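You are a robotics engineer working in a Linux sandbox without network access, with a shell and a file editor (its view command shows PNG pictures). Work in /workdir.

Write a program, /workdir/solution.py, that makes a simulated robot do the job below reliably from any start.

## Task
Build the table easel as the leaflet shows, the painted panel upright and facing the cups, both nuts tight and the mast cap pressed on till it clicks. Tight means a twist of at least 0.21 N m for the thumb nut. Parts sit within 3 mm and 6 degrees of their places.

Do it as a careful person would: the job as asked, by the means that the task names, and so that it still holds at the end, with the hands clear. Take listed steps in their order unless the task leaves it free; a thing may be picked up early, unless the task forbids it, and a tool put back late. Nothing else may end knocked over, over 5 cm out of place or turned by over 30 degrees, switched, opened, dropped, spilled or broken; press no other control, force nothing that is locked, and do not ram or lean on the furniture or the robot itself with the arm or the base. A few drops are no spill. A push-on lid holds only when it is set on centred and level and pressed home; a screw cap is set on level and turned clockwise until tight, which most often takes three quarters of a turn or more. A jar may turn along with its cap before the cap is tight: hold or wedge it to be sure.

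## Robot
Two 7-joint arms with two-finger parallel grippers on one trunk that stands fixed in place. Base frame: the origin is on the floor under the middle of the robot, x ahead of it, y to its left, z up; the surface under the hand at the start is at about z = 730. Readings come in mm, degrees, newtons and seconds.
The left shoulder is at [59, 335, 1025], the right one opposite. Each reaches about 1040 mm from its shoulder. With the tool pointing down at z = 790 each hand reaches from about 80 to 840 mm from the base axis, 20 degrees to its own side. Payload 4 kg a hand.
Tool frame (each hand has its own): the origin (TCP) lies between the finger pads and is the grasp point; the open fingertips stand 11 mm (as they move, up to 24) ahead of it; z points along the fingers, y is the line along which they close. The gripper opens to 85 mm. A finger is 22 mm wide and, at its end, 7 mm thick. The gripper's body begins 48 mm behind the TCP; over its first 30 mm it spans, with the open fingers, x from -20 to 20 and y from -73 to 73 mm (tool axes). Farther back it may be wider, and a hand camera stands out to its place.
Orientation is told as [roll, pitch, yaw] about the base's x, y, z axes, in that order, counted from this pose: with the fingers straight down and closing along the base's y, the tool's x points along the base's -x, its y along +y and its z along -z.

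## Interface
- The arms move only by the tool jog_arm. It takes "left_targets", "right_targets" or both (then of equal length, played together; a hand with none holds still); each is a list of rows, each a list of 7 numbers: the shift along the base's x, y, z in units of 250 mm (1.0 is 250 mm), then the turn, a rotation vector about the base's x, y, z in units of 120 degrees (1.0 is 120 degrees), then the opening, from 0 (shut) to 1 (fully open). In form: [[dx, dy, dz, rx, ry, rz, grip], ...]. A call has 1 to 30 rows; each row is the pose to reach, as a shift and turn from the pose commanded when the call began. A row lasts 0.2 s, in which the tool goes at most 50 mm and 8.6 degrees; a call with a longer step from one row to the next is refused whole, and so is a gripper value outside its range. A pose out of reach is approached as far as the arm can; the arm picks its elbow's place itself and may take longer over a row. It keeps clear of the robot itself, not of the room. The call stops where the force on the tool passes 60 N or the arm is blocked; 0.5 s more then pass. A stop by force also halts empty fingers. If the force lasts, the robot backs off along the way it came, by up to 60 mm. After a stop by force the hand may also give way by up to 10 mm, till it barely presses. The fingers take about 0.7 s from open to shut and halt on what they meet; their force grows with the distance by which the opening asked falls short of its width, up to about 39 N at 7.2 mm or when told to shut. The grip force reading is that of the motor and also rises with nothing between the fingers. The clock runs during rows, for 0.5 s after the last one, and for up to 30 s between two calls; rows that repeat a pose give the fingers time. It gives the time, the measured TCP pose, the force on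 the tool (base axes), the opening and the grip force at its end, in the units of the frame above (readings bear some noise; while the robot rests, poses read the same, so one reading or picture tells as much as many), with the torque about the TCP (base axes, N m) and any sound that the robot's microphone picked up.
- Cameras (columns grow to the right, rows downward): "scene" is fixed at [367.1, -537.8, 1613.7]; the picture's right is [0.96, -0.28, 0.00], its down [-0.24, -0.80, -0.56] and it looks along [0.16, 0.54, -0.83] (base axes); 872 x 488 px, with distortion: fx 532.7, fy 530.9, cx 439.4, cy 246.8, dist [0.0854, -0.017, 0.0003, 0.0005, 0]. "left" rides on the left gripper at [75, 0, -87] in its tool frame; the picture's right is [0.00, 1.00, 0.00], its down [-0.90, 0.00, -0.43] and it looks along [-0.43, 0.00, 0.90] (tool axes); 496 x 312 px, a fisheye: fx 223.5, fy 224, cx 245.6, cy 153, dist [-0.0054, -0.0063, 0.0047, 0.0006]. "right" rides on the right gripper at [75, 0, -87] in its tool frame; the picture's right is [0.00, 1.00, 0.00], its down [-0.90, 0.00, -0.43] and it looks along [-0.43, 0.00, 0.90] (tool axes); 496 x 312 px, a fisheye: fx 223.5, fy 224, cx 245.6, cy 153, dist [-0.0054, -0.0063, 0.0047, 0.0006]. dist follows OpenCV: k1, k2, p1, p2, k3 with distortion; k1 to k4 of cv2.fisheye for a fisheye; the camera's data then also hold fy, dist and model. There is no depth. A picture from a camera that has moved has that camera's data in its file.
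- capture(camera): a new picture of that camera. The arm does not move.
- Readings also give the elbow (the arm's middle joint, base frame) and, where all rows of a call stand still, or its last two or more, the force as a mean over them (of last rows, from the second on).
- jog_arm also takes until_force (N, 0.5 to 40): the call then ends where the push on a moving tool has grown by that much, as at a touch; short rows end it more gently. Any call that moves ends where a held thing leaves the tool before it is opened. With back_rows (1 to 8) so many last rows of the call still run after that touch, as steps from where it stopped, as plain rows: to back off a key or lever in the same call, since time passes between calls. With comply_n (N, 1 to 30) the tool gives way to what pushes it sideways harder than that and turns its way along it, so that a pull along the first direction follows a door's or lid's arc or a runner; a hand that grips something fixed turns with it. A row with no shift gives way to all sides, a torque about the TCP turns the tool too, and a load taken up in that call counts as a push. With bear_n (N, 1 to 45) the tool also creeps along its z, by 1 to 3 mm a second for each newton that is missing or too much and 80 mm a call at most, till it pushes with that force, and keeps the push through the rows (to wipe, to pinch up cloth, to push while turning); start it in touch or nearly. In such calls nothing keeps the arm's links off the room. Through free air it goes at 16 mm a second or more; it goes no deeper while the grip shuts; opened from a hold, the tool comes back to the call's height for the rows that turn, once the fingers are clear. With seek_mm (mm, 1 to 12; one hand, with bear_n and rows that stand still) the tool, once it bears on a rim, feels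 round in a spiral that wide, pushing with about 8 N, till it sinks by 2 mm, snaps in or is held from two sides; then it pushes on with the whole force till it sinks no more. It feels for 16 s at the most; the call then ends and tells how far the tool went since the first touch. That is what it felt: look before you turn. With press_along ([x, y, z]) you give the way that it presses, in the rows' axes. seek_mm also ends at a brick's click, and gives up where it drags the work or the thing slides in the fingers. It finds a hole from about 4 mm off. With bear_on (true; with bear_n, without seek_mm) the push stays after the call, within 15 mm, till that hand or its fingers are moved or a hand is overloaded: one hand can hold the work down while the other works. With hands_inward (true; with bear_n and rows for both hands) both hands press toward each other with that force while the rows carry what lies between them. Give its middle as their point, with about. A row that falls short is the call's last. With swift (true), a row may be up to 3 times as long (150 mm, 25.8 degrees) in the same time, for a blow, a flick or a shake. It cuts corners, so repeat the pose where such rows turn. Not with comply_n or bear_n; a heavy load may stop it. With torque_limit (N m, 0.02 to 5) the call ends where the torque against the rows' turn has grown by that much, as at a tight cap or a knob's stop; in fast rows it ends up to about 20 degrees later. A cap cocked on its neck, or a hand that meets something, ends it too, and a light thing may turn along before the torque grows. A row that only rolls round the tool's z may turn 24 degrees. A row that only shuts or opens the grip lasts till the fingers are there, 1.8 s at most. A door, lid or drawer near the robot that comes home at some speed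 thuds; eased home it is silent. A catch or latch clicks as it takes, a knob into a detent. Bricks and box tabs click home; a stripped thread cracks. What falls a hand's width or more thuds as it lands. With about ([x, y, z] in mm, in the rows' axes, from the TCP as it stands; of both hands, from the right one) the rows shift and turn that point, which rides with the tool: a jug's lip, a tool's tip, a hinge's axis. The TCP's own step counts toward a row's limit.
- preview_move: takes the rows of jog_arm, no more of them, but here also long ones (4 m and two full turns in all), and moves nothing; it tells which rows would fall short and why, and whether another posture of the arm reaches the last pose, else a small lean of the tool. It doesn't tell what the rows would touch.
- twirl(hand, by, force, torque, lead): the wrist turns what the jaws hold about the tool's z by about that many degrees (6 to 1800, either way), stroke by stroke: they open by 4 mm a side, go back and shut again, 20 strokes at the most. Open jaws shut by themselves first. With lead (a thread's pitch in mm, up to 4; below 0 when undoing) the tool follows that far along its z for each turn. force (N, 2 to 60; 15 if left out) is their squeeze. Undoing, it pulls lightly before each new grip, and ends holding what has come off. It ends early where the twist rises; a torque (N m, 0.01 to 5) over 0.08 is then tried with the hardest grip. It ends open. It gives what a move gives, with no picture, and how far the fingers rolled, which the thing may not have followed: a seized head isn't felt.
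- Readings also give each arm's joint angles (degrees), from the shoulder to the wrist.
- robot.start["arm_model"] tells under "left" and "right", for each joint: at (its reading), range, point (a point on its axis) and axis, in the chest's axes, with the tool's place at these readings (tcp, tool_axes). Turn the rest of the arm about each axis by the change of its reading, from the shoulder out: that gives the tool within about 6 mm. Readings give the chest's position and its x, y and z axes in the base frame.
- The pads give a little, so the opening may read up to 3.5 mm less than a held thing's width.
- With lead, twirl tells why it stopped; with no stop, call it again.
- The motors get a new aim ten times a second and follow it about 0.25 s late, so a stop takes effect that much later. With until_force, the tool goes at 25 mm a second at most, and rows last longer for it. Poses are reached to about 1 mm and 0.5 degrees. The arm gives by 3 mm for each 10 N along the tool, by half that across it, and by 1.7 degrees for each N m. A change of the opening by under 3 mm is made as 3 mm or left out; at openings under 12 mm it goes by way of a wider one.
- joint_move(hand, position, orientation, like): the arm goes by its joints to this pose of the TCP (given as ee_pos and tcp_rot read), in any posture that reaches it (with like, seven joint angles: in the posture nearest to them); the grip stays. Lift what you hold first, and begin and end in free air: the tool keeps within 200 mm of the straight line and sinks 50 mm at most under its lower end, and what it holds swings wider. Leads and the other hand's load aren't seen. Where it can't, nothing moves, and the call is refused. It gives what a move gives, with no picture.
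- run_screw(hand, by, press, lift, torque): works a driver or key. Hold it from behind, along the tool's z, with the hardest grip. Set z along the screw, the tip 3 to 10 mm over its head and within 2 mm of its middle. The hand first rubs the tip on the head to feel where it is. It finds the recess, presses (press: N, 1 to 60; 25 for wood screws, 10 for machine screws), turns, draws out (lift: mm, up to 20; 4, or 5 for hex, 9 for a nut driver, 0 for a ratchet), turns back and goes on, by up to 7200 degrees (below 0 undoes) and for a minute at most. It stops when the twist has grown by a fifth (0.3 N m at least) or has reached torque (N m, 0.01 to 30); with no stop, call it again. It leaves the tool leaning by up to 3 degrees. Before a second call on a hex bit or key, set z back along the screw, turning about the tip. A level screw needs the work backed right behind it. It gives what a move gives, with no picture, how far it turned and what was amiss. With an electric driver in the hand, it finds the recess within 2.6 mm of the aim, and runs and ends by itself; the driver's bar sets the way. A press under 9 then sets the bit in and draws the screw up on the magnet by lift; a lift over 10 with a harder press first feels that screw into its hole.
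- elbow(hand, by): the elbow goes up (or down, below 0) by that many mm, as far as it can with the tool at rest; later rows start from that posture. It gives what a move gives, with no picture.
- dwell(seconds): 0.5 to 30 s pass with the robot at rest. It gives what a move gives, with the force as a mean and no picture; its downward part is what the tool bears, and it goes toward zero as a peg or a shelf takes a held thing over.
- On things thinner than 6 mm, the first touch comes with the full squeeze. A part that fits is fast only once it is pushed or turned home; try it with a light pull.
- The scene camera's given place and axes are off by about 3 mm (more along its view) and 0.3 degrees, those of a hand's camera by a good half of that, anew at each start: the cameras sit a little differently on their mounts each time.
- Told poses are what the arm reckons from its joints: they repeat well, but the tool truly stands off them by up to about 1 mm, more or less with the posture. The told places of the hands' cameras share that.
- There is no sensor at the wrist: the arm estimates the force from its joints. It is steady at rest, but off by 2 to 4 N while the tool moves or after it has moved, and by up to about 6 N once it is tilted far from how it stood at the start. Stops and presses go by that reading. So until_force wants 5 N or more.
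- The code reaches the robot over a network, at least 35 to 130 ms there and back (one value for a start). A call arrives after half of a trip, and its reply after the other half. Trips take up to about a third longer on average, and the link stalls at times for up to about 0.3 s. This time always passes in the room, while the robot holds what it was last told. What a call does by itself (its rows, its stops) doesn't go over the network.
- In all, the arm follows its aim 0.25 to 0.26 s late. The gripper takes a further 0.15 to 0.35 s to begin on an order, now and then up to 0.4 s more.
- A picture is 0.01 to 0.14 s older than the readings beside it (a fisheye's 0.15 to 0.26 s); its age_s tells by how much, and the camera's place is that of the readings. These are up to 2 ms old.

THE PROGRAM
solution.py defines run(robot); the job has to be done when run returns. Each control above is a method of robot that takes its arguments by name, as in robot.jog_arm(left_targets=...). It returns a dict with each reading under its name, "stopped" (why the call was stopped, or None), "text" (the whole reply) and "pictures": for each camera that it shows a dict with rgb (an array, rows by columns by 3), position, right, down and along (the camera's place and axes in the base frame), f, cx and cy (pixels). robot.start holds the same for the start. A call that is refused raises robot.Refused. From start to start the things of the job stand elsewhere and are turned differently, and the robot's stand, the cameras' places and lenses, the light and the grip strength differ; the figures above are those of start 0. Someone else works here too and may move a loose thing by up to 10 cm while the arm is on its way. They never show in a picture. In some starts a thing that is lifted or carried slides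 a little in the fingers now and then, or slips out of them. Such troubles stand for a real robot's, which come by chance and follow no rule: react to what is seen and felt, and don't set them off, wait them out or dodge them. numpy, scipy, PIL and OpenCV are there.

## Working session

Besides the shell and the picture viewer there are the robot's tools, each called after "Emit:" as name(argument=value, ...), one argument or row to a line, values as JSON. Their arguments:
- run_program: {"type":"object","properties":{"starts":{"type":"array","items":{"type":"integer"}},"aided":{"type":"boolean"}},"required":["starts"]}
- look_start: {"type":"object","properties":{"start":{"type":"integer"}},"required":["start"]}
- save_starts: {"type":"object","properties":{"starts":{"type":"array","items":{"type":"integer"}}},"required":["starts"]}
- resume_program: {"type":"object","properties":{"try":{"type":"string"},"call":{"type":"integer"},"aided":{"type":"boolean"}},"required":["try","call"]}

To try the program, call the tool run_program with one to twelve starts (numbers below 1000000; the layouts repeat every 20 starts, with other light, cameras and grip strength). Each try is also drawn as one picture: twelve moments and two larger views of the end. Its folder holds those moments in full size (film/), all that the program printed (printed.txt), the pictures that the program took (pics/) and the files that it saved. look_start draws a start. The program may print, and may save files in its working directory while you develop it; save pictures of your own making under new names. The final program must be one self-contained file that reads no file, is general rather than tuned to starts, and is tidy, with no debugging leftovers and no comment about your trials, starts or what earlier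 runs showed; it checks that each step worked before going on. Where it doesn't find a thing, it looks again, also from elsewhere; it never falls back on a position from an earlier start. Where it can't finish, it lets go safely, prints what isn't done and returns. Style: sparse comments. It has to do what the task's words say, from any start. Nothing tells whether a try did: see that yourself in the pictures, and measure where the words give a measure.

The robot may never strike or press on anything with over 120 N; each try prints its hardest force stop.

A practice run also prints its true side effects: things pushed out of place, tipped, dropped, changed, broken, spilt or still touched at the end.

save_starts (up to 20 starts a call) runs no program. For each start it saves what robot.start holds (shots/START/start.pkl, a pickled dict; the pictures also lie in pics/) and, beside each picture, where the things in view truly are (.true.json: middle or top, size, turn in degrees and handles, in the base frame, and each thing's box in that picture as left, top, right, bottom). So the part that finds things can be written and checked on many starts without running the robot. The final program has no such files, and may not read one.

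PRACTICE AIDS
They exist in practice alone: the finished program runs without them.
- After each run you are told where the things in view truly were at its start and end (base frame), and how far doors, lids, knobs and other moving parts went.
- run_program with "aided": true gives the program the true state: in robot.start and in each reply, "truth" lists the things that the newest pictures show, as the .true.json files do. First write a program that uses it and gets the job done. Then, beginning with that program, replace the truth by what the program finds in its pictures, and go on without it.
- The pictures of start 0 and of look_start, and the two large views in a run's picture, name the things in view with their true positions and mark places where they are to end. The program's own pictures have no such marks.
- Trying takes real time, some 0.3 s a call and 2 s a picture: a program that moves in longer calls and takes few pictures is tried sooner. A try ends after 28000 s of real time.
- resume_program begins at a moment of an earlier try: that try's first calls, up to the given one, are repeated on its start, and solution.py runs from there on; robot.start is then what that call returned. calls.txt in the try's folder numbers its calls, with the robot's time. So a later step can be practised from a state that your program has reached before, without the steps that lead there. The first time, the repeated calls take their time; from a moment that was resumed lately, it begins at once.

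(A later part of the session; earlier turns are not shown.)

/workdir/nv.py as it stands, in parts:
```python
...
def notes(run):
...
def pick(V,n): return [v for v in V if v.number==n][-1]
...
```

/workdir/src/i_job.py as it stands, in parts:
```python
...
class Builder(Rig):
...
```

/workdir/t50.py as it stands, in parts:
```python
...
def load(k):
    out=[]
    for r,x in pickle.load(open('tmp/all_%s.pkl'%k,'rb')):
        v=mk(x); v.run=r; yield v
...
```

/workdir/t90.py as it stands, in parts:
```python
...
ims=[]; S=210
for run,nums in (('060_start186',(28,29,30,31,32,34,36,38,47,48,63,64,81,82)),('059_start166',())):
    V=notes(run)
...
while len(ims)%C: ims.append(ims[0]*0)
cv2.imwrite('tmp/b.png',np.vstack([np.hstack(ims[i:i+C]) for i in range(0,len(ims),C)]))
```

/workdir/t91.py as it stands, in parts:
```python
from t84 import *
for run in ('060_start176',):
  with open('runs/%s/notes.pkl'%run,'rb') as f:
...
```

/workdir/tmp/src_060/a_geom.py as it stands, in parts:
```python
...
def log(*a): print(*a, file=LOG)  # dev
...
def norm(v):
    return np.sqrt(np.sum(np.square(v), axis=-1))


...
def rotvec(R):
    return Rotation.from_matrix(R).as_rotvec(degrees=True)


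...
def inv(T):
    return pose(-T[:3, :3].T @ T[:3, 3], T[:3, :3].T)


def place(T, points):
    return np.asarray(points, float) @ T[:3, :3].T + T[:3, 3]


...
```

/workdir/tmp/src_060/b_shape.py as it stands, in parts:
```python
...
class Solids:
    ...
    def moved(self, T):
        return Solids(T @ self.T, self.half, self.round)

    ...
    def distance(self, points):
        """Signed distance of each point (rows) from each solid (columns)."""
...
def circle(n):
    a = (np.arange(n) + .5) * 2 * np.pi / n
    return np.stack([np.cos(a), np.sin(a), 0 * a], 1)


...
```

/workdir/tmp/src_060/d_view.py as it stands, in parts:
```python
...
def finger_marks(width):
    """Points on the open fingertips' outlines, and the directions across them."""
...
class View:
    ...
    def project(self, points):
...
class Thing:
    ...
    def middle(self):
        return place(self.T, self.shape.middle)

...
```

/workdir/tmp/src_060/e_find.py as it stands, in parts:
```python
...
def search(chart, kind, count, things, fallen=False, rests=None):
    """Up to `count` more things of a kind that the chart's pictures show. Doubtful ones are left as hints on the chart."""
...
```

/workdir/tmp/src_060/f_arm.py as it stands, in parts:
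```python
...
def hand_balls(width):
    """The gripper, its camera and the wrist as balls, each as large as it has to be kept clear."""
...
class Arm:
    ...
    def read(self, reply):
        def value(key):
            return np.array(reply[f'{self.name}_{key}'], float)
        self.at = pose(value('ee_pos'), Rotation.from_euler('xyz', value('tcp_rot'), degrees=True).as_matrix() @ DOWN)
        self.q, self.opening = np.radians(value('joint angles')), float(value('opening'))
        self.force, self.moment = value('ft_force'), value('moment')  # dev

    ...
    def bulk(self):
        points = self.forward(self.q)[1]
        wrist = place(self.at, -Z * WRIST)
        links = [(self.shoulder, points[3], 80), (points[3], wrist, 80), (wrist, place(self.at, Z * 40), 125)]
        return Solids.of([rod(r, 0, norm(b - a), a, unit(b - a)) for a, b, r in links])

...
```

View /workdir/tmp/a.png

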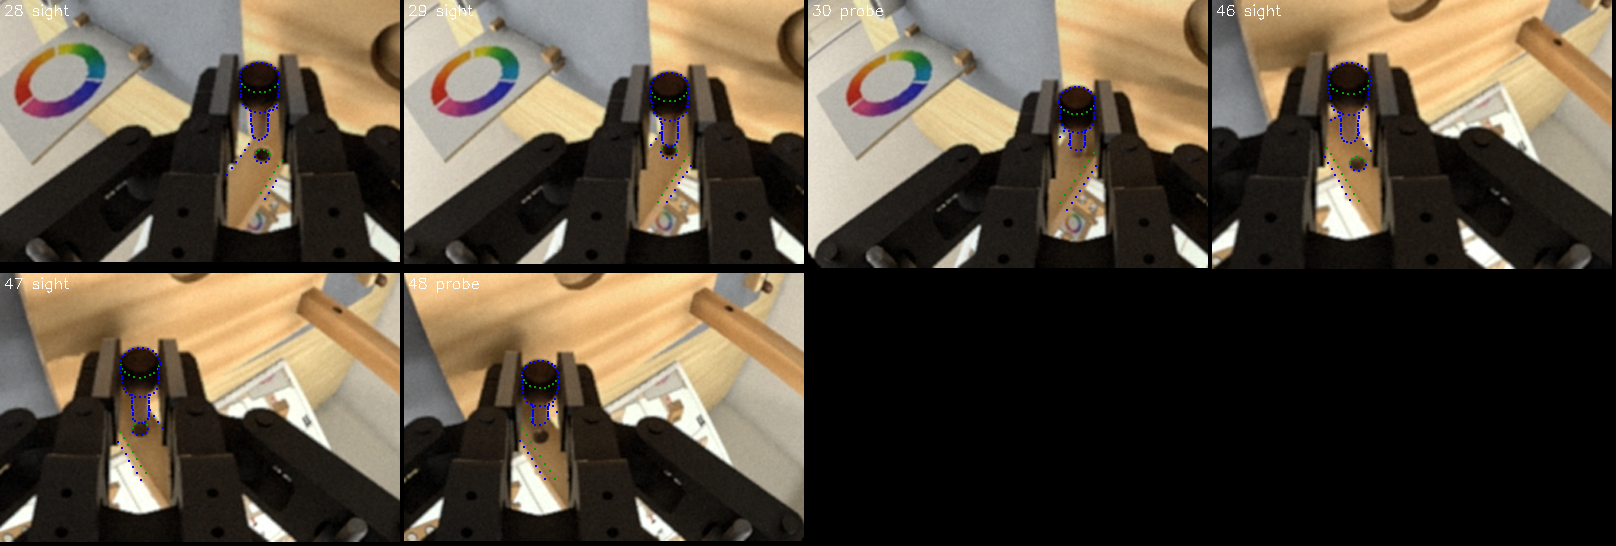

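```bash
cd /workdir && python - <<'E'
import json
j=json.load(open('shots/186/pics/000_scene.true.json'))
print(str(j)[:700])
E
sed -n 300,325p src/h_rig.py; grep -n -A14 "def finger_marks" src/*.py
```

```text
{'time_s': 0.0, 'things': [{'name': 'easel upright', 'centre': [502.0, 240.0, 752.0], 'size': [20.0, 20.0, 204.0], 'yaw': -90.0, 'tilt': 90, 'foot_top_z': [742.0, 762.0], 'box': [340, 158, 365, 260]}, {'name': 'thick washer', 'centre': [365.0, -135.0, 752.0], 'size': [22.0, 22.0, 4.0], 'yaw': -90.0, 'tilt': 0, 'foot_top_z': [750.0, 754.0], 'box': [536, 299, 548, 311]}, {'name': 'white water cup', 'centre': [459.0, -304.0, 759.0], 'size': [38.0, 38.0, 34.0], 'yaw': -84.0, 'tilt': 0, 'foot_top_z': [742.0, 776.0], 'box': [626, 255, 654, 278]}, {'name': 'easel upright', 'centre': [502.0, 296.0, 752.0], 'size': [20.0, 20.0, 204.0], 'yaw': -90.0, 'tilt': 90, 'foot_top_z': [742.0, 762.0], 'box': [3
        self.things += search(chart, 'panel', 1, self.things)
        self.tune()
        self.take_stock()
        self.things += search(self.chart(self.views), 'block', 1, self.things)
        self.tune()
        for fallen in (False, True):
            for spots in ([(200, -300), (200, 0), (200, 300)], [(-80, -460), (-200, 0), (-80, 480)]):
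                if self.missing():
                    for x, y in spots:
                        self.vantage(place(self.mat.T, [x, y, 0]), 250, self.views[-6:] if fallen else ())
                    self.take_stock(fallen)
        for thing in list(self.things):
            self.things += fixtures(thing, self.mat)

    def missing(self):
        counts = {kind: n - sum(t.kind == kind for t in self.things) for kind, n in KIT.items()}
        return {kind: n for kind, n in counts.items() if n > 0}

    def take_stock(self, fallen=False):
        for again in (True, False):
            chart = self.chart(self.views)
            for kind, count in self.missing().items():
                self.things += search(chart, kind, count, self.things, fallen)
            if not (again and [hint for hint in chart.hints[:3] if self.vantage(hint, 230)]):
                break

src/d_view.py:24:def finger_marks(width):
src/d_view.py-25-    """Points on the open fingertips' outlines, and the directions across them."""
src/d_view.py-26-    y, t, rows = width / 2 - .5, tip(width) - 1.25, []
src/d_view.py-27-    for s in SIDES:
src/d_view.py-28-        rows += [((9.6, s * (y + u), t), Y) for u in (2, 4, 6)]
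src/d_view.py-29-        rows += [((u, s * y, t), X) for u in np.linspace(-7.7, 7.7, 6)]
src/d_view.py-30-        rows += [((-9.6, s * y, t - u), Z) for u in np.linspace(3, 28, 6)]
src/d_view.py-31-        rows += [((9.6, s * (y + 8.05), t - u), Z) for u in (1.5, 3.75, 6)]
src/d_view.py-32-    points, along = np.array(rows).transpose(1, 0, 2)
src/d_view.py-33-    return points, unit(cross(points - EYE, along))
src/d_view.py-34-
src/d_view.py-35-
src/d_view.py-36-# ---------------------------------------------------------------- pictures
src/d_view.py-37-
src/d_view.py-38-def ramp(value, low, high):
```

```bash
cd /workdir && cat > t93.py <<'E'
from nv import *
import json,glob
for n in sys.argv[1:]:
    tr=json.load(open(f'shots/{n}/pics/000_scene.true.json'))['things']
    with open(f'runs/060_start{n}/states.pkl','rb') as f: k,st=pickle.load(f)
    T=[Thing(k,T) for k,T,_,_ in st['things']]
    for t in sorted(tr,key=lambda t:t.get('centre',[0,0])[1]):
        if 'centre' not in t: continue
        p=np.array(t['centre'])
        b=min(T,key=lambda x:norm(x.middle-p)); print(n,t['name'][:22].ljust(22),p,b.kind,(b.middle-p).round(1))
E
python t93.py 186 176
cat > t94.py <<'E'
from nv import *
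ims=[]
for run,n in (('060_start186',1),('060_start186',7),('060_start176',0),('060_start176',6)):
    v=pick(notes(run),n); P,A=finger_marks(v.width); uv=v.project(place(v.tool,P))
    for half in (uv[:18],uv[18:]):
        c=half.mean(0); r=40; S=400
        im=cv2.resize(cv2.getRectSubPix(v.rgb,(2*r,2*r),(float(c[0]),float(c[1]))),(S,S),interpolation=cv2.INTER_CUBIC)[...,::-1].copy()
        im=(255*(im/255)**.7).astype(np.uint8)
        for p in half: q=(p-c+r)*S/2/r; cv2.circle(im,(int(q[0]),int(q[1])),2,(0,255,0),-1)
        cv2.putText(im,'%s %d'%(run[-3:],n),(3,15),0,.5,(0,0,255),1); ims.append(im)
cv2.imwrite('tmp/b.png',np.vstack([np.hstack(ims[:4]),np.hstack(ims[4:])]))
E
python t94.py
```

```text
186 white water cup        [ 551. -315.  759.] cup [ 0.7 -0.1  0.5]
186 white water cup        [ 459. -304.  759.] cup [ 0.6 -0.   0.7]
186 thumb nut              [ 390. -273.  749.] nut [ 0.6 -0.2  0.5]
186 painted panel          [ 598. -245.  817.] panel [ 0.9 -0.2  1.4]
186 dark peg               [ 437. -229.  750.] peg [ 0.2 -0.2  0. ]
186 thumb nut              [ 352. -227.  749.] nut [ 0.5 -0.4  0.1]
186 thick washer           [ 365. -185.  752.] washer [ 0.5 -0.7 -0.2]
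186 dark peg               [ 453. -177.  750.] peg [ 0.9 -0.1  0.1]
186 thick washer           [ 365. -135.  752.] washer [ 0.4 -0.7 -0.5]
186 dark peg               [ 453. -125.  750.] peg [ 0.8 -0.1 -0.2]
186 grooved ledge          [375.  55. 757.] ledge [ 0.4 -0.2 -0.4]
186 easel upright          [502. 240. 752.] upright [ 0.4 -0.   0.4]
186 easel upright          [502. 296. 752.] upright [0.2 0.  0.6]
186 easel cross rail       [490. 360. 753.] rail [0.3 0.1 0.7]
186 short mast             [412. 427. 749.] mast [0.5 0.1 0.8]
186 panel clamp            [373. 497. 743.] clamp [0.8 0.3 0.5]
176 white water cup        [ 569. -315.  759.] cup [ 0.8  1.2 -0.8]
176 thumb nut              [ 659. -238.  749.] nut [ 0.2 -0.1 -0.2]
176 painted panel          [ 749. -195.  817.] panel [-0.1 -0.2  0.7]
176 dark peg               [ 587. -179.  750.] peg [ 0.1 -0.2 -0.1]
176 thumb nut              [ 500. -179.  749.] nut [ 0.4 -0.2  0.2]
176 thick washer           [ 515. -135.  752.] washer [ 0.3 -0.4 -0.2]
176 dark peg               [ 603. -127.  750.] peg [ 0.8 -0.3  0.1]
176 thick washer           [515. -85. 752.] washer [ 0.3 -0.8 -0.6]
176 dark peg               [603. -75. 750.] peg [ 0.8 -0.4  0. ]
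176 white water cup        [846. -65. 749.] feet [ -92.6 -130.4    5. ]
176 grooved ledge          [498. 121. 757.] ledge [ 0.9 -0.7 -0.3]
176 easel upright          [652. 290. 752.] upright [0.1 0.1 0.1]
176 easel upright          [652. 346. 752.] upright [-0.1 -0.   0.2]
176 easel cross rail       [640. 410. 753.] rail [-0.1  0.1  0.1]
176 short mast             [562. 477. 749.] mast [-0.1  0.4 -0.6]
176 panel clamp            [686. 492. 753.] clamp [-0.2 -0.5  0.2]
```

View /workdir/tmp/b.png

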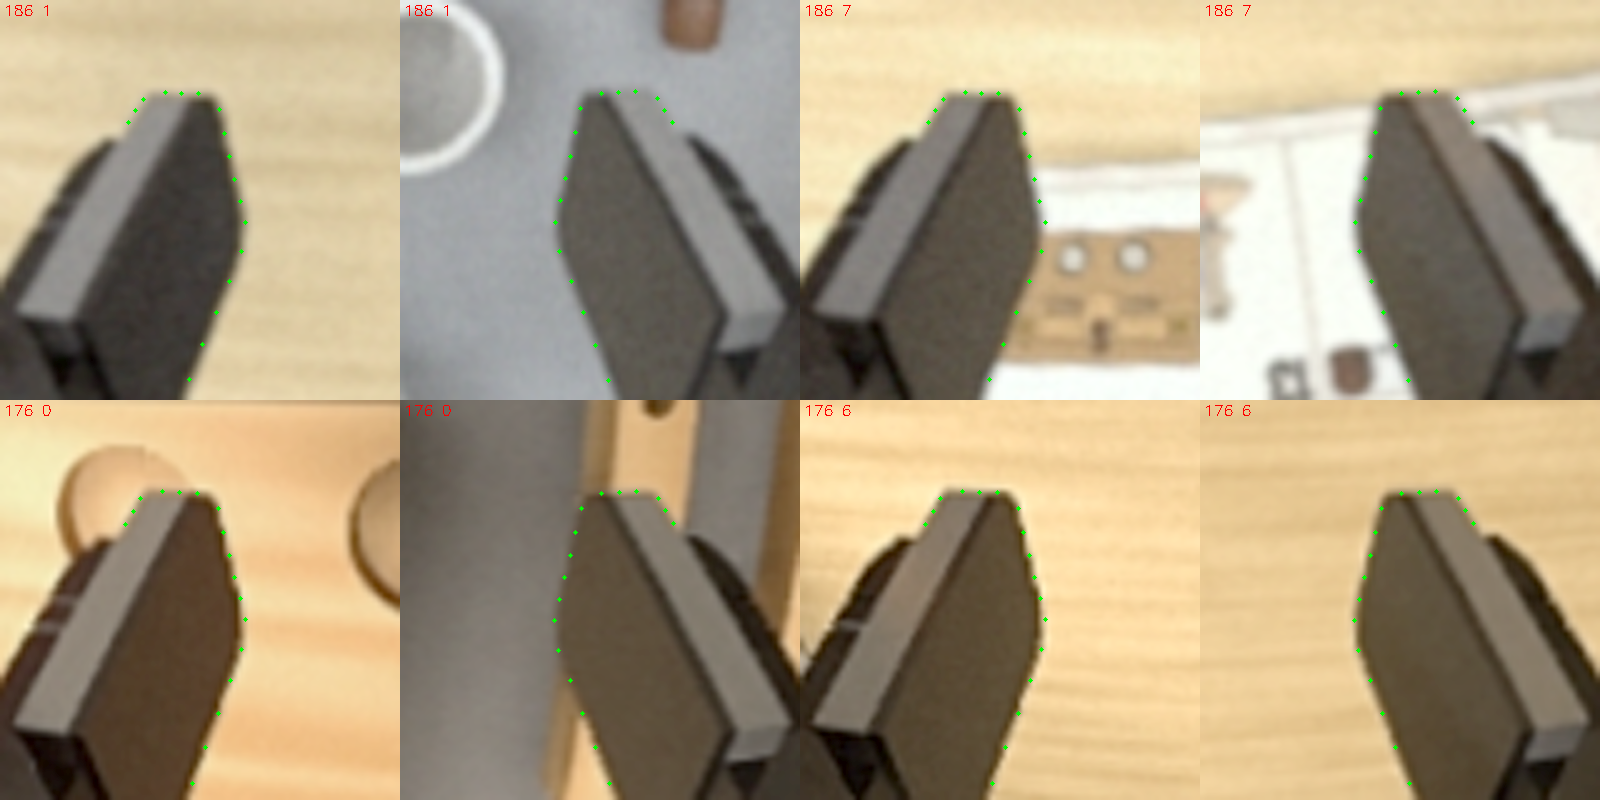

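```bash
cd /workdir && sed -n 1,75p src/f_arm.py; grep -n "" runs/060_start186/calls.txt | sed -n 84,100p | cut -c1-170; grep -n " 24[2-9]\.[0-9]" runs/060_start186/calls.txt | cut -c1-150 | head; cat lg.sh
```

```text
# ---------------------------------------------------------------- an arm's reach and bulk

WRIST, REACH, STANDOFF = 309.5, 732., 55.


def beads(start, end, radius):
    n = int(np.ceil(norm(np.subtract(end, start)) / radius)) + 1
    return np.column_stack([np.linspace(start, end, n), np.full(n, radius)])


def packed(x, y, z):
    """Rows of centre and radius: balls that fill a block, and points on its corners."""
    T, half, _ = box(x, y, z)
    r = half.min()
    centres = itertools.product(*[np.linspace(r - h, h - r, int(np.ceil((h - r) * 1.4 / r)) + 1) for h in half])
    corners = np.array(list(itertools.product(SIDES, repeat=3))) * half
    return np.vstack([[(*c, r) for c in centres], np.c_[corners, np.zeros(8)]]) + np.r_[T[:3, 3], 0]


@functools.lru_cache(None)
def hand_balls(width):
    """The gripper, its camera and the wrist as balls, each as large as it has to be kept clear."""
    w, t = width / 2, tip(width)
    pad = packed(10.5, (w, w + 7), (t - 37.5, t - .7))
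    links = np.vstack([packed(7, (w + 6, w + 13), (t - 45, t - 7)), packed(14, (w + 5, w + 30), (t - 57, t - 42)),
                       *[beads((x, w + 26, t - 48), (x, 62, -78), 8) for x in (-5, 5)],
                       *[beads((x, w + 7, t - 47), (x, 13, -80), 6) for x in (-13.5, 13.5)]]) + [0, 0, 0, .7]
    finger = np.vstack([pad, links])
    body = np.vstack([packed(20, 42, (-100, -50)), packed((-56, -28), 20, (-122, -84)), packed((66, 100), 16, (-118, -84)),
                      packed((38, 78), 48, (-176, -136)), beads((0, 0, -125), (0, 0, -290), 47), [(0, 0, -WRIST, 62)]])
    return np.vstack([finger, finger * [1, -1, 1, 1], body + [0, 0, 0, 3]])


def load_balls(thing, hold):
    points = np.vstack([spread(thing.shape.hull, 120), spread(thing.shape.faces[:, 0], 120)])
    return np.c_[place(hold, points), np.zeros(len(points))]


class Room:
    """What must not be touched."""

    def __init__(self, things, extra=()):
        self.groups = [t.shape.bulk.moved(t.T) for t in things] + list(extra)
        self.bounds = []
        for g in self.groups:
            size = np.einsum('mij,mj->mi', np.abs(g.T[:, :3, :3]), g.half)
            self.bounds.append([(g.T[:, :3, 3] - size).min(0), (g.T[:, :3, 3] + size).max(0)])
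        self.bounds = np.reshape(self.bounds, (-1, 2, 3))

    def touches(self, points, radii):
        low, high = points - radii[:, None], points + radii[:, None]
        if low[:, 2].min() < TABLE:
            return True
        for i in np.flatnonzero((self.bounds[:, 0] < high.max(0)).all(1) & (self.bounds[:, 1] > low.min(0)).all(1)):
            near = ((high > self.bounds[i, 0]) & (low < self.bounds[i, 1])).all(1)
            if near.any() and (self.groups[i].distance(points[near]) < radii[near, None]).any():
                return True
        return False

    def admits(self, balls, poses, margins=0.):
        poses, margins = np.array(poses), np.broadcast_to(margins, len(poses))
        for k in range(0, len(poses), 6):
            T = poses[k:k + 6]
            points = balls[:, :3] @ T[:, :3, :3].transpose(0, 2, 1) + T[:, None, :3, 3]
            if self.touches(points.reshape(-1, 3), (balls[:, 3] + margins[k:k + 6, None]).ravel()):
                return False
        return True

    def space(self, balls, poses):
        """How far the balls stay from everything at each pose."""
        solids = Solids.join([*self.groups, Solids.of([box(1500, 1500, (0, TABLE))])])
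        return np.array([(solids.distance(place(T, balls[:, :3])) - balls[:, 3:]).min() for T in poses])

84:84 164.9 s jog_arm
85:85 166.3 s jog_arm
86:86 166.3 s capture
87:87 167.5 s jog_arm
88:88 169.1 s jog_arm
89:89 169.2 s preview_move
90:90 169.2 s capture
91:91 170.9 s jog_arm
92:92 170.9 s capture
93:93 172.3 s jog_arm
94:94 174.7 s jog_arm
95:95 174.7 s capture
96:96 176.4 s jog_arm
97:97 176.5 s capture
98:98 177.8 s jog_arm
99:99 180.0 s jog_arm
100:100 180.1 s capture
143:143 242.3 s jog_arm
144:144 243.9 s jog_arm
145:145 244.0 s preview_move
146:146 244.1 s capture
147:147 245.6 s jog_arm
148:148 245.7 s capture
149:149 247.1 s jog_arm
150:150 249.4 s jog_arm
151:151 249.5 s capture
#!/bin/bash
# lg.sh RUN [from-pattern]: compact log
awk -v p="${2:-==}" 'index($0,p){on=1} on' runs/$1/log.txt | grep -v 'every row is in reach' | cut -c1-${3:-230}
```

```bash
cd /workdir && for d in runs/05[489]_* runs/060_*; do bash lg.sh $(basename $d) "plan ('peg', -\?1)" 200; done | sed -e 's/.*) \(left\|right\)/\1/' | awk '{print}' | sed -e 's/s[0-9]*)/)/g' -e 's/ (z[^)]*) (z/ (z/' -e 's/ x\[.*//' | sort | uniq -c | sort -rn | head -40; sed -n 22,110p src/g_plan.py
```

```text
class Grip:
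    def __init__(self, shape, width, spot, depth, R, inside):
        self.width, self.spot = width, np.array(spot, float)
        self.T = pose(self.spot + R[:, 2] * (depth - tip(width)), R)
        pads = [place(self.T, PAD + Z * tip(width) + Y * s * (width / 2 - .15)) for s in SIDES]
        contact, balls = pads[0][inside(pads[0]) & inside(pads[1])], hand_balls(width + 3)
        self.cost = np.inf
        if len(contact) >= 5 and (shape.bulk.distance(place(self.T, balls[:, :3])) > balls[:, 3:]).all():
            firm = norm(contact - contact.mean(0)).mean()
            self.cost = 40 / firm + norm(cross(contact.mean(0) - shape.middle, R[:, 1])) / 8


def approaches(kind, axis, step):
    """The tool's axes all around a closing axis."""
    return [rot(axis * a) @ swing(Y, axis) @ rot(Z * flip) for flip in (180, 0)[kind in ROUND:] for a in np.arange(0, 360, step)]


@functools.lru_cache(None)
def grips(kind):
    shape, step = SHAPES[kind], {'rail': 15, 'clamp': 15, 'panel': 15, 'ledge': 3.75}.get(kind, 7.5)
    found = [Grip(shape, width, spot, depth, R, shape.holds)
             for (axis, width), spot, depth in itertools.product(*HOLDS[kind]) for R in approaches(kind, axis, step)]
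    return [grip for grip in found if grip.cost < 40]


def pinches(thing, slack=.8):
    """Poorer grips across a part or any block of it, also off the pads' middle, as low as the ground or a step in it allows."""
    shape, up, found = thing.shape, thing.T[2, :3], []
    blocks = np.r_[np.stack([shape.solids.T[:, :3, 3], shape.solids.half], 1), [[shape.middle, np.ptp(shape.hull, axis=0) / 2]]]
    axes = (unit(cross(up + X * 1e-4, Z)), Z) if thing.kind in ROUND else (X, Y, Z)
    for (centre, half), axis in itertools.product(blocks[np.unique(blocks.round(), True, axis=0)[1]], axes):
        along, width, slope = np.eye(3)[np.argmax(half * (axis < .99))], 2 * norm(half * axis), abs(axis @ up)
        spots = centre + np.outer(ticks(half @ along, 30), along) if width < 70 and slope < .6 else []
        for spot, aside, R in itertools.product(spots, (-8, -4, 0, 4, 8), approaches(thing.kind, axis, 7.5 if thing.kind in ROUND else 15)):
            spot, sink = spot + R[:, 0] * aside, -R[:, 2] @ up
            height = spot @ up - (shape.hull @ up).min() - 10.5 * abs(R[:, 0] @ up) - (width / 2 + 7) * slope - .3
            for depth in {min((height - step) / sink, 6) for step in (0, 4, 8, 12, 26)} if sink > .2 else ():
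                if depth > -12:
                    found.append(Grip(shape, width, spot, depth, R, lambda p: shape.bulk.distance(p).min(1) < slack))
                    found[-1].cost += abs(aside) / 2 + 70 * abs(R[:, 0] @ up) * (thing.kind == 'washer')
    return [grip for grip in found if grip.cost < 40]


def twins(kind):
    """The turns that leave a part as it was."""
    if kind in ROUND:
        turns = [rot(Z * a) for a in range(0, 360, 15)]
    else:
        turns = [rot(Z * a) for a in ((0, 180) if kind in ('upright', 'mast', 'rail') else (0,))]
    return np.array([pose(R=R) for R in turns])


def strain(arm, tools):
    """How ill the tool poses suit the arm."""
    lean = np.degrees(np.arccos(np.clip(-tools[..., 2, 2], -1, 1)))
    stretch, outward = arm.stretch(tools), unit((tools[..., :3, 3] - arm.shoulder) * [1, 1, 0])
    cost = (lean / 22) ** 2 + 14 * ramp(stretch, 650, REACH) ** 3 + 1.5 * np.sum(tools[..., :3, 0] * outward, -1)
    cost += 8 * ramp(-np.sum(tools[..., :3, 2] * outward, -1), .4, .9) + 3 * ramp(-tools[..., 1, 3] * arm.side, -100, 250)
    return np.where((stretch < REACH) & (stretch > 270) & (lean < 100) & (tools[..., 1, 3] * arm.side > -260), cost, np.inf)


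def gape(room, grip, tool, extras=(14, 9)):
    """An opening with which the empty hand can come to this pose or leave it, or None."""
    if room.admits(hand_balls(grip.width), [tool], .6):
        for extra in extras:
            width = min(85, max(grip.width + extra, 12))
            if room.admits(hand_balls(width), [backed(tool, d) for d in (0, 7, 15, 25, 40, STANDOFF)], [.6, 1, 1.5, 2, 3, 4]):
                return width


class Plan:
    """Which hand takes a thing how, and how it turns it on the way. Poses are the part's unless they are named tool."""

    def __init__(self, arm, grip, taken, given, gapes):
        self.arm, self.grip, self.taken, self.given, self.gapes = arm, grip, taken, given, gapes


def righted(T, share=1.):
    """A leaning panel's pose, turned toward the upright in its slot."""
    return turned(T, rotvec(swing(T[:3, 2], Z)) * share, place(T, Z * 10))


def freed(thing, tool):
    """Where the hand starts to lift a thing. A leaning panel would jam in its feet."""
    return righted(thing.T) @ inv(thing.T) @ tool if thing.kind == 'panel' else tool


def lifted(arm, thing, tool):
    return arm.within_reach(shifted(freed(thing, tool), Z * (45 if thing.kind == 'panel' else 30)), REACH)awk: warning: escape sequence `\?' treated as plain `?'
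awk: warning: escape sequence `\?' treated as plain `?'
awk: warning: escape sequence `\?' treated as plain `?'
awk: warning: escape sequence `\?' treated as plain `?'
awk: warning: escape sequence `\?' treated as plain `?'
awk: warning: escape sequence `\?' treated as plain `?'
awk: warning: escape sequence `\?' treated as plain `?'
awk: warning: escape sequence `\?' treated as plain `?'
awk: warning: escape sequence `\?' treated as plain `?'
awk: warning: escape sequence `\?' treated as plain `?'
awk: warning: escape sequence `\?' treated as plain `?'
awk: warning: escape sequence `\?' treated as plain `?'
awk: warning: escape sequence `\?' treated as plain `?'
awk: warning: escape sequence `\?' treated as plain `?'
awk: warning: escape sequence `\?' treated as plain `?'
awk: warning: escape sequence `\?' treated as plain `?'
awk: warning: escape sequence `\?' treated as plain `?'
awk: warning: escape sequence `\?' treated as plain `?'
awk: warning: escape sequence `\?' treated as plain `?'
awk: warning: escape sequence `\?' treated as plain `?'
awk: warning: escape sequence `\?' treated as plain `?'
awk: warning: escape sequence `\?' treated as plain `?'
awk: warning: escape sequence `\?' treated as plain `?'
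awk: warning: escape sequence `\?' treated as plain `?'
awk: warning: escape sequence `\?' treated as plain `?'
awk: warning: escape sequence `\?' treated as plain `?'
awk: warning: escape sequence `\?' treated as plain `?'
awk: warning: escape sequence `\?' treated as plain `?'
awk: warning: escape sequence `\?' treated as plain `?'
awk: warning: escape sequence `\?' treated as plain `?'
awk: warning: escape sequence `\?' treated as plain `?'
awk: warning: escape sequence `\?' treated as plain `?'
awk: warning: escape sequence `\?' treated as plain `?'
awk: warning: escape sequence `\?' treated as plain `?'
awk: warning: escape sequence `\?' treated as plain `?'
awk: warning: escape sequence `\?' treated as plain `?'
awk: warning: escape sequence `\?' treated as plain `?'
awk: warning: escape sequence `\?' treated as plain `?'
awk: warning: escape sequence `\?' treated as plain `?'
awk: warning: escape sequence `\?' treated as plain `?'
awk: warning: escape sequence `\?' treated as plain `?'
awk: warning: escape sequence `\?' treated as plain `?'
awk: warning: escape sequence `\?' treated as plain `?'
awk: warning: escape sequence `\?' treated as plain `?'
awk: warning: escape sequence `\?' treated as plain `?'
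awk: warning: escape sequence `\?' treated as plain `?'
awk: warning: escape sequence `\?' treated as plain `?'
awk: warning: escape sequence `\?' treated as plain `?'
```

```bash
cd /workdir && cat > t95.py <<'E'
from dev import *
import glob,re
rows=[]
for run in sorted(glob.glob('runs/05[489]_*')+glob.glob('runs/060_*')+glob.glob('runs/040_*')):
    if not os.path.exists(run+'/notes.pkl'): continue
    L=open(run+'/log.txt').read(); last=None
    with open(run+'/notes.pkl','rb') as f:
        while True:
            try: d=pickle.load(f)
            except EOFError: break
            fo={k:T for k,T,x in d['things'] if x}
            if 'ledge' in fo: break
            if d['tag']=='take': fresh=True
            if d['tag']=='probe' and 'upright' in fo and fresh:
                fresh=False
                rel=inv(fo['upright'])@d['tool']; post=Thing('upright',fo['upright']); B=hand_balls(16)
                ds=post.shape.bulk.moved(post.T).distance(place(d['tool'],B[:,:3])).min(1)-B[:,3]
                m=re.search(r'probe #\[%d\].*yield (\S+)'%d['n'],L)
                far=B[:,2]<-45
                rows.append((float(m.group(1)),run[5:8],run[-3:],d['n'],rel[:3,2].round(2),round(ds.min(),1),B[ds.argmin()].round(0),round(ds[far].min(),1),place(inv(rel),Z*184).round(0)))
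for r in sorted(rows,key=lambda r:r[5])[:14]+sorted(rows,key=lambda r:-r[0])[:22]: print(*r)
print(len(rows))
E
time python t95.py
cat > trial.py <<'E'
G=globals(); G['G']=G
def _b(s):
    import cv2
    p=s.robot.capture(camera='scene')['pictures']['scene']
    cv2.imwrite('scene_a.png',p['rgb'][...,::-1])
    import pickle; pickle.dump(s.robot.start,open('st.pkl','wb'))
Builder.build=_b
Builder.leave=lambda s:None
def _init(s,robot):
    s.robot=robot; s.faults=[]; s.reply={'t':0}; s.fitted={}
Builder.__init__=_init
E
```

```text
0.8 040 124 31 [ 0.13  0.7  -0.7 ] 18.1 [-14.  15. -23.   7.] 19.4 [-54. 107. -82.]
0.1 040 120 26 [ 0.26  0.48 -0.84] 18.7 [-10.   8.  24.   0.] 25.3 [-72.  77. -97.]
0.6 059 164 28 [ 0.13  0.7  -0.7 ] 18.8 [-14.  15. -23.   7.] 20.2 [-54. 108. -81.]
-0.3 059 164 35 [ 0.13  0.7  -0.7 ] 18.9 [-14.  15. -23.   7.] 20.3 [-53. 109. -80.]
0.2 060 184 26 [ 0.13  0.7  -0.7 ] 18.9 [-14.  15. -23.   7.] 20.2 [-55. 108. -82.]
0.1 060 187 26 [ 0.26  0.48 -0.84] 19.2 [-10.   8.  24.   0.] 26.3 [-73.  76. -96.]
0.2 040 126 37 [ 0.26  0.49 -0.83] 19.3 [-10.  -8.  24.   0.] 26.3 [-73.  77. -96.]
4.9 060 186 92 [ 0.26  0.48 -0.84] 19.3 [-10.   8.  24.   0.] 26.2 [-73.  76. -96.]
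-0.5 040 118 37 [ 0.26  0.48 -0.83] 19.4 [-10.  -8.  24.   0.] 26.8 [-74.  76. -95.]
2.4 054 129 42 [ 0.26 -0.48 -0.83] 19.4 [-10.  -8.  24.   0.] 26.6 [-73. -76. -95.]
-0.1 054 136 44 [ 0.26  0.48 -0.84] 19.4 [-10.  -8.  24.   0.] 26.4 [-73.  77. -96.]
0.2 059 168 31 [ 0.26  0.48 -0.84] 19.4 [-10.  -8.  24.   0.] 26.4 [-73.  76. -96.]
0.0 040 116 43 [ 0.26  0.49 -0.83] 19.5 [-10.  -8.  24.   0.] 26.6 [-74.  76. -97.]
1.8 054 129 49 [ 0.26  0.48 -0.84] 19.5 [-10.  -8.  24.   0.] 26.7 [-73.  76. -95.]
11.8 060 186 48 [ 0.26  0.49 -0.83] 22.0 [-10.  -8.  24.   0.] 27.1 [-76.  75. -96.]
10.4 060 186 102 [ 0.26  0.48 -0.84] 19.9 [-10.   8.  24.   0.] 26.9 [-73.  76. -95.]
10.1 060 186 64 [ 0.26  0.48 -0.84] 21.5 [-10.   8.  24.   0.] 28.1 [-75.  76. -94.]
7.7 060 186 82 [ 0.25  0.48 -0.84] 21.2 [-10.  -8.  24.   0.] 27.0 [-75.  75. -96.]
5.3 060 186 30 [ 0.26 -0.48 -0.84] 22.1 [-10.   8.  24.   0.] 28.8 [-75. -76. -95.]
4.9 060 186 92 [ 0.26  0.48 -0.84] 19.3 [-10.   8.  24.   0.] 26.2 [-73.  76. -96.]
2.4 054 129 42 [ 0.26 -0.48 -0.83] 19.4 [-10.  -8.  24.   0.] 26.6 [-73. -76. -95.]
1.8 054 129 49 [ 0.26  0.48 -0.84] 19.5 [-10.  -8.  24.   0.] 26.7 [-73.  76. -95.]
1.6 040 127 38 [ 0.26  0.49 -0.84] 26.4 [-10.   8.  24.   0.] 29.5 [-79.  76. -94.]
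1.1 040 120 33 [ 0.25  0.49 -0.84] 19.9 [-10.  -8.  24.   0.] 25.9 [-72.  77. -97.]
0.9 060 177 34 [ 0.26  0.48 -0.84] 20.1 [-10.   8.  24.   0.] 27.0 [-74.  76. -96.]
0.8 040 124 31 [ 0.13  0.7  -0.7 ] 18.1 [-14.  15. -23.   7.] 19.4 [-54. 107. -82.]
0.8 040 125 44 [ 0.25  0.48 -0.84] 20.7 [-10.  -8.  24.   0.] 26.9 [-74.  76. -97.]
0.8 058 163 37 [ 0.26  0.49 -0.84] 20.8 [-10.  -8.  24.   0.] 27.7 [-74.  76. -96.]
0.8 059 165 37 [ 0.26  0.48 -0.84] 20.0 [-10.  -8.  24.   0.] 27.1 [-74.  76. -96.]
0.8 060 178 37 [ 0.26  0.48 -0.84] 19.9 [-10.   8.  24.   0.] 26.8 [-74.  75. -96.]
0.8 060 181 28 [ 0.26  0.48 -0.84] 19.7 [-10.  -8.  24.   0.] 26.6 [-73.  76. -97.]
0.7 040 124 43 [ 0.25 -0.48 -0.84] 28.7 [-56. -20. -84.   3.] 28.7 [-82. -75. -95.]
0.6 059 164 28 [ 0.13  0.7  -0.7 ] 18.8 [-14.  15. -23.   7.] 20.2 [-54. 108. -81.]
0.6 059 170 36 [ 0.26  0.48 -0.84] 19.7 [-10.   8.  24.   0.] 26.7 [-74.  76. -97.]
0.6 059 170 43 [ 0.26  0.48 -0.84] 20.6 [-10.  -8.  24.   0.] 27.3 [-75.  76. -97.]
0.5 040 118 30 [ 0.26  0.48 -0.84] 20.4 [-10.   8.  24.   0.] 27.0 [-73.  77. -96.]
124
real	0m1.753s
user	0m0.824s
sys	0m0.626s
```

```bash
cd /workdir && cat > trial.py <<'E'
G=globals(); G['G']=G
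def _b(s):
    import cv2
    r=s.robot.start
    print({k:r[k] for k in r if 'right' in k})
    for cam in ('right','scene','left'):
        r=s.robot.capture(camera=cam)
        for t in r.get('truth',[]):
            if any(k in str(t.get('name')) for k in ('peg','upright','base')): print(cam,{k:v for k,v in t.items() if k not in('box','size')})
Builder.build=_b
Builder.leave=lambda s:None
def _init(s,robot):
    s.robot=robot; s.faults=[]; s.reply={'t':0}; s.fitted={}
Builder.__init__=_init
E
python - <<'E'
from nv import *
V=notes('060_start186')
for n in (28,29,30,42,46,47,48):
    v=pick(V,n); print(n,v.tag,[(t.kind,t.middle.round(1),t.T[:3,2].round(3)) for t in v.focus], v.things[1].middle.round(1), rotvec(v.things[1].T[:3,:3]).round(1))
E
```

```text
28 sight [('upright', array([558.7, -35.2, 849.6]), array([0.  , 0.01, 1.  ])), ('peg', array([506. , -36. , 800.2]), array([ 1.  , -0.01, -0.  ]))] [523.8  53.8 754.6] [ 0.   0.  -0.2]
29 sight [('upright', array([558.4, -35.2, 849.8]), array([0.  , 0.01, 1.  ])), ('peg', array([518. , -34.2, 799.6]), array([ 1.  , -0.02, -0.  ]))] [523.6  53.5 754.9] [ 0.   0.  -0.3]
30 probe [('upright', array([558.4, -35.2, 849.8]), array([0.  , 0.01, 1.  ])), ('peg', array([535.8, -34.6, 800.4]), array([ 1.  , -0.03, -0.  ]))] [523.6  53.5 754.9] [ 0.   0.  -0.3]
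42 review [('base', array([536.6,  51.8, 755. ]), array([-0., -0.,  1.])), ('upright', array([562.8, 145.4, 850. ]), array([-0.,  0.,  1.])), ('upright', array([580. , -34.2, 850. ]), array([-0.,  0.,  1.]))] [536.6  51.8 755. ] [ 0.  -0.   5.4]
46 sight [('upright', array([587. , -30.4, 850.1]), array([ 0.04, -0.01,  1.  ])), ('peg', array([526.7, -39.6, 799.4]), array([ 0.99,  0.1 , -0.01]))] [539.5  57.7 755.1] [ 0.  -0.   5.6]
47 sight [('upright', array([587.9, -30.9, 849.9]), array([ 0.05, -0.02,  1.  ])), ('peg', array([544.8, -33.8, 801.8]), array([ 0.99,  0.1 , -0.03]))] [539.3  58.  755.1] [ 0.  -0.   5.6]
48 probe [('upright', array([587.9, -30.9, 849.9]), array([ 0.05, -0.02,  1.  ])), ('peg', array([563.1, -31.2, 801.3]), array([ 0.99,  0.09, -0.04]))] [539.3  58.  755.1] [ 0.  -0.   5.6]
```

Emit:
resume_program(
  try="060_start186",
  call=92,
  aided=true,
)

```text
start 186: the program ran to its end; ended at 171 s after 3 calls; force stops 0; side effects: easel peg0 is still touched; picture: runs/062_start186/film.png
truly, at the start (base frame, mm): easel upright middle [502.0, 240.0, 752.0], turned -90.0 degrees; thick washer middle [365.0, -135.0, 752.0], turned -90.0 degrees; white water cup middle [459.0, -304.0, 759.0], turned -84.0 degrees; easel upright middle [502.0, 296.0, 752.0], turned -90.0 degrees; thick washer middle [365.0, -185.0, 752.0], turned -90.0 degrees; white water cup middle [551.0, -315.0, 759.0], turned -45.0 degrees; dark peg middle [453.0, -125.0, 750.0], turned -90.0 degrees; dark peg middle [453.0, -177.0, 750.0], turned -90.0 degrees; dark peg middle [437.0, -229.0, 750.0], turned -90.0 degrees; grooved ledge middle [375.0, 55.0, 757.0], turned -90.0 degrees; easel cross rail middle [490.0, 360.0, 753.0], turned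 0.0 degrees; short mast middle [412.0, 427.0, 749.0], turned -90.0 degrees; painted panel middle [598.0, -245.0, 817.0], turned -90.0 degrees; panel clamp middle [373.0, 497.0, 743.0], turned -25.0 degrees; thumb nut middle [390.0, -273.0, 749.0], turned -95.0 degrees; thumb nut middle [352.0, -227.0, 749.0], turned -13.0 degrees
truly, at the end (base frame, mm): easel upright middle [560.0, -34.0, 850.0], turned -90.0 degrees; thick washer middle [365.0, -135.0, 752.0], turned -90.0 degrees; white water cup middle [459.0, -304.0, 759.0], turned -84.0 degrees; easel upright middle [560.0, 145.0, 850.0], turned -90.0 degrees; thick washer middle [365.0, -185.0, 752.0], turned -90.0 degrees; white water cup middle [551.0, -315.0, 759.0], turned -45.0 degrees; dark peg middle [516.0, -34.0, 802.0], turned -91.0 degrees; dark peg middle [453.0, -177.0, 750.0], turned -90.0 degrees; dark peg middle [437.0, -229.0, 750.0], turned -90.0 degrees; grooved ledge middle [375.0, 55.0, 757.0], turned -90.0 degrees; easel cross rail middle [490.0, 360.0, 753.0], turned 0.0 degrees; short mast middle [412.0, 427.0, 749.0], turned -90.0 degrees; painted panel middle [598.0, -245.0, 817.0], turned -90.0 degrees; panel clamp middle [373.0, 497.0, 743.0], turned -25.0 degrees; thumb nut middle [390.0, -273.0, 749.0], turned -95.0 degrees; thumb nut middle [352.0, -227.0, 749.0], turned -13.0 degrees
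{'right_ee_pos': [492.2, -23.3, 816.9], 'right_tcp_rot': [-31.1, -12.7, 6.7], 'right_ft_force': [-1.5, 1.0, 0.3], 'right_moment': [-0.15, -0.38, 0.32], 'right_opening': 16.0, 'right_grasp_force': 25.8, 'right_joint angles': [52.0, 53.4, -0.2, 76.1, 32.2, 69.6, 114.4], 'right_elbow': [272.1, -67.0, 1276.1]}
right {'name': 'easel upright', 'centre': [560.0, -34.0, 850.0], 'yaw': -90.0, 'tilt': 0, 'foot_top_z': [748.0, 952.0]}
right {'name': 'easel upright', 'centre': [560.0, 145.0, 850.0], 'yaw': -90.0, 'tilt': 0, 'foot_top_z': [748.0, 952.0]}
right {'name': 'dark peg', 'centre': [516.0, -33.0, 802.0], 'yaw': -91.0, 'tilt': 90, 'foot_top_z': [791.0, 813.0]}
right {'name': 'dark peg', 'centre': [453.0, -177.0, 750.0], 'yaw': -90.0, 'tilt': 90, 'foot_top_z': [742.0, 758.0]}
right {'name': 'dark peg', 'centre': [437.0, -229.0, 750.0], 'yaw': -90.0, 'tilt': 90, 'foot_top_z': [742.0, 758.0]}
scene {'name': 'easel upright', 'centre': [560.0, -34.0, 850.0], 'yaw': -90.0, 'tilt': 0, 'foot_top_z': [748.0, 952.0]}
scene {'name': 'easel upright', 'centre': [560.0, 145.0, 850.0], 'yaw': -90.0, 'tilt': 0, 'foot_top_z': [748.0, 952.0]}
scene {'name': 'dark peg', 'centre': [516.0, -33.0, 802.0], 'yaw': -91.0, 'tilt': 90, 'foot_top_z': [791.0, 813.0]}
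scene {'name': 'dark peg', 'centre': [453.0, -177.0, 750.0], 'yaw': -90.0, 'tilt': 90, 'foot_top_z': [742.0, 758.0]}
scene {'name': 'dark peg', 'centre': [437.0, -229.0, 750.0], 'yaw': -90.0, 'tilt': 90, 'foot_top_z': [742.0, 758.0]}
left {'name': 'easel upright', 'centre': [560.0, -34.0, 850.0], 'yaw': -90.0, 'tilt': 0, 'foot_top_z': [748.0, 952.0]}
left {'name': 'easel upright', 'centre': [560.0, 145.0, 850.0], 'yaw': -90.0, 'tilt': 0, 'foot_top_z': [748.0, 952.0]}
left {'name': 'dark peg', 'centre': [516.0, -34.0, 802.0], 'yaw': -91.0, 'tilt': 90, 'foot_top_z': [791.0, 813.0]}
left {'name': 'dark peg', 'centre': [453.0, -177.0, 750.0], 'yaw': -90.0, 'tilt': 90, 'foot_top_z': [742.0, 758.0]}
left {'name': 'dark peg', 'centre': [437.0, -229.0, 750.0], 'yaw': -90.0, 'tilt': 90, 'foot_top_z': [742.0, 758.0]}
```

Emit:
resume_program(
  try="060_start186",
  call=148,
  aided=true,
)

```text
start 186: the program ran to its end; ended at 246 s after 3 calls; force stops 0; side effects: easel peg0 is still touched; picture: runs/063_start186/film.png
truly, at the start (base frame, mm): easel upright middle [502.0, 240.0, 752.0], turned -90.0 degrees; thick washer middle [365.0, -135.0, 752.0], turned -90.0 degrees; white water cup middle [459.0, -304.0, 759.0], turned -84.0 degrees; easel upright middle [502.0, 296.0, 752.0], turned -90.0 degrees; thick washer middle [365.0, -185.0, 752.0], turned -90.0 degrees; white water cup middle [551.0, -315.0, 759.0], turned -45.0 degrees; dark peg middle [453.0, -125.0, 750.0], turned -90.0 degrees; dark peg middle [453.0, -177.0, 750.0], turned -90.0 degrees; dark peg middle [437.0, -229.0, 750.0], turned -90.0 degrees; grooved ledge middle [375.0, 55.0, 757.0], turned -90.0 degrees; easel cross rail middle [490.0, 360.0, 753.0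], turned 0.0 degrees; short mast middle [412.0, 427.0, 749.0], turned -90.0 degrees; painted panel middle [598.0, -245.0, 817.0], turned -90.0 degrees; panel clamp middle [373.0, 497.0, 743.0], turned -25.0 degrees; thumb nut middle [390.0, -273.0, 749.0], turned -95.0 degrees; thumb nut middle [352.0, -227.0, 749.0], turned -13.0 degrees
truly, at the end (base frame, mm): easel upright middle [581.0, -33.0, 850.0], turned -84.0 degrees; thick washer middle [365.0, -135.0, 752.0], turned -90.0 degrees; white water cup middle [459.0, -304.0, 759.0], turned -84.0 degrees; easel upright middle [563.0, 146.0, 850.0], turned -84.0 degrees; thick washer middle [365.0, -185.0, 752.0], turned -90.0 degrees; dark peg middle [545.0, -35.0, 797.0], turned -85.0 degrees; dark peg middle [453.0, -177.0, 750.0], turned -90.0 degrees; dark peg middle [437.0, -229.0, 750.0], turned -90.0 degrees; grooved ledge middle [375.0, 55.0, 757.0], turned -90.0 degrees; easel cross rail middle [490.0, 360.0, 753.0], turned 0.0 degrees; short mast middle [412.0, 427.0, 749.0], turned -90.0 degrees; painted panel middle [597.0, -245.0, 817.0], turned -90.0 degrees; panel clamp middle [373.0, 497.0, 743.0], turned -25.0 degrees; thumb nut middle [390.0, -273.0, 749.0], turned -95.0 degrees; thumb nut middle [352.0, -227.0, 749.0], turned -13.0 degrees; mast cap middle [620.0, 470.0, 753.0], turned -14.0 degrees
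{'right_ee_pos': [520.6, -46.1, 819.4], 'right_tcp_rot': [31.4, -11.0, -2.2], 'right_ft_force': [-1.2, 1.5, 1.9], 'right_moment': [-0.49, 0.06, 0.22], 'right_opening': 15.7, 'right_grasp_force': 25.8, 'right_joint angles': [-18.1, 55.6, -57.0, 109.5, 61.8, 19.2, 109.5], 'right_elbow': [385.1, -445.0, 1267.1]}
right {'name': 'easel upright', 'centre': [581.0, -33.0, 850.0], 'yaw': -84.0, 'tilt': 0, 'foot_top_z': [748.0, 952.0]}
right {'name': 'easel upright', 'centre': [563.0, 146.0, 850.0], 'yaw': -84.0, 'tilt': 0, 'foot_top_z': [748.0, 952.0]}
right {'name': 'dark peg', 'centre': [545.0, -35.0, 797.0], 'yaw': -85.0, 'tilt': 88, 'foot_top_z': [786.0, 808.0]}
right {'name': 'dark peg', 'centre': [453.0, -177.0, 750.0], 'yaw': -90.0, 'tilt': 90, 'foot_top_z': [741.0, 759.0]}
right {'name': 'dark peg', 'centre': [437.0, -229.0, 750.0], 'yaw': -90.0, 'tilt': 90, 'foot_top_z': [741.0, 759.0]}
right {'name': 'easel base', 'centre': [537.0, 53.0, 755.0], 'yaw': -84.0, 'tilt': 0, 'foot_top_z': [742.0, 768.0]}
scene {'name': 'easel upright', 'centre': [581.0, -33.0, 850.0], 'yaw': -84.0, 'tilt': 0, 'foot_top_z': [748.0, 952.0]}
scene {'name': 'easel upright', 'centre': [563.0, 146.0, 850.0], 'yaw': -84.0, 'tilt': 0, 'foot_top_z': [748.0, 952.0]}
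scene {'name': 'dark peg', 'centre': [545.0, -35.0, 797.0], 'yaw': -85.0, 'tilt': 88, 'foot_top_z': [786.0, 808.0]}
scene {'name': 'dark peg', 'centre': [453.0, -177.0, 750.0], 'yaw': -90.0, 'tilt': 90, 'foot_top_z': [741.0, 759.0]}
scene {'name': 'dark peg', 'centre': [437.0, -229.0, 750.0], 'yaw': -90.0, 'tilt': 90, 'foot_top_z': [741.0, 759.0]}
left {'name': 'easel upright', 'centre': [581.0, -33.0, 850.0], 'yaw': -84.0, 'tilt': 0, 'foot_top_z': [748.0, 952.0]}
left {'name': 'easel upright', 'centre': [563.0, 146.0, 850.0], 'yaw': -84.0, 'tilt': 0, 'foot_top_z': [748.0, 952.0]}
left {'name': 'dark peg', 'centre': [545.0, -35.0, 797.0], 'yaw': -85.0, 'tilt': 88, 'foot_top_z': [786.0, 808.0]}
left {'name': 'dark peg', 'centre': [453.0, -177.0, 750.0], 'yaw': -90.0, 'tilt': 90, 'foot_top_z': [741.0, 759.0]}
left {'name': 'dark peg', 'centre': [437.0, -229.0, 750.0], 'yaw': -90.0, 'tilt': 90, 'foot_top_z': [741.0, 759.0]}
```

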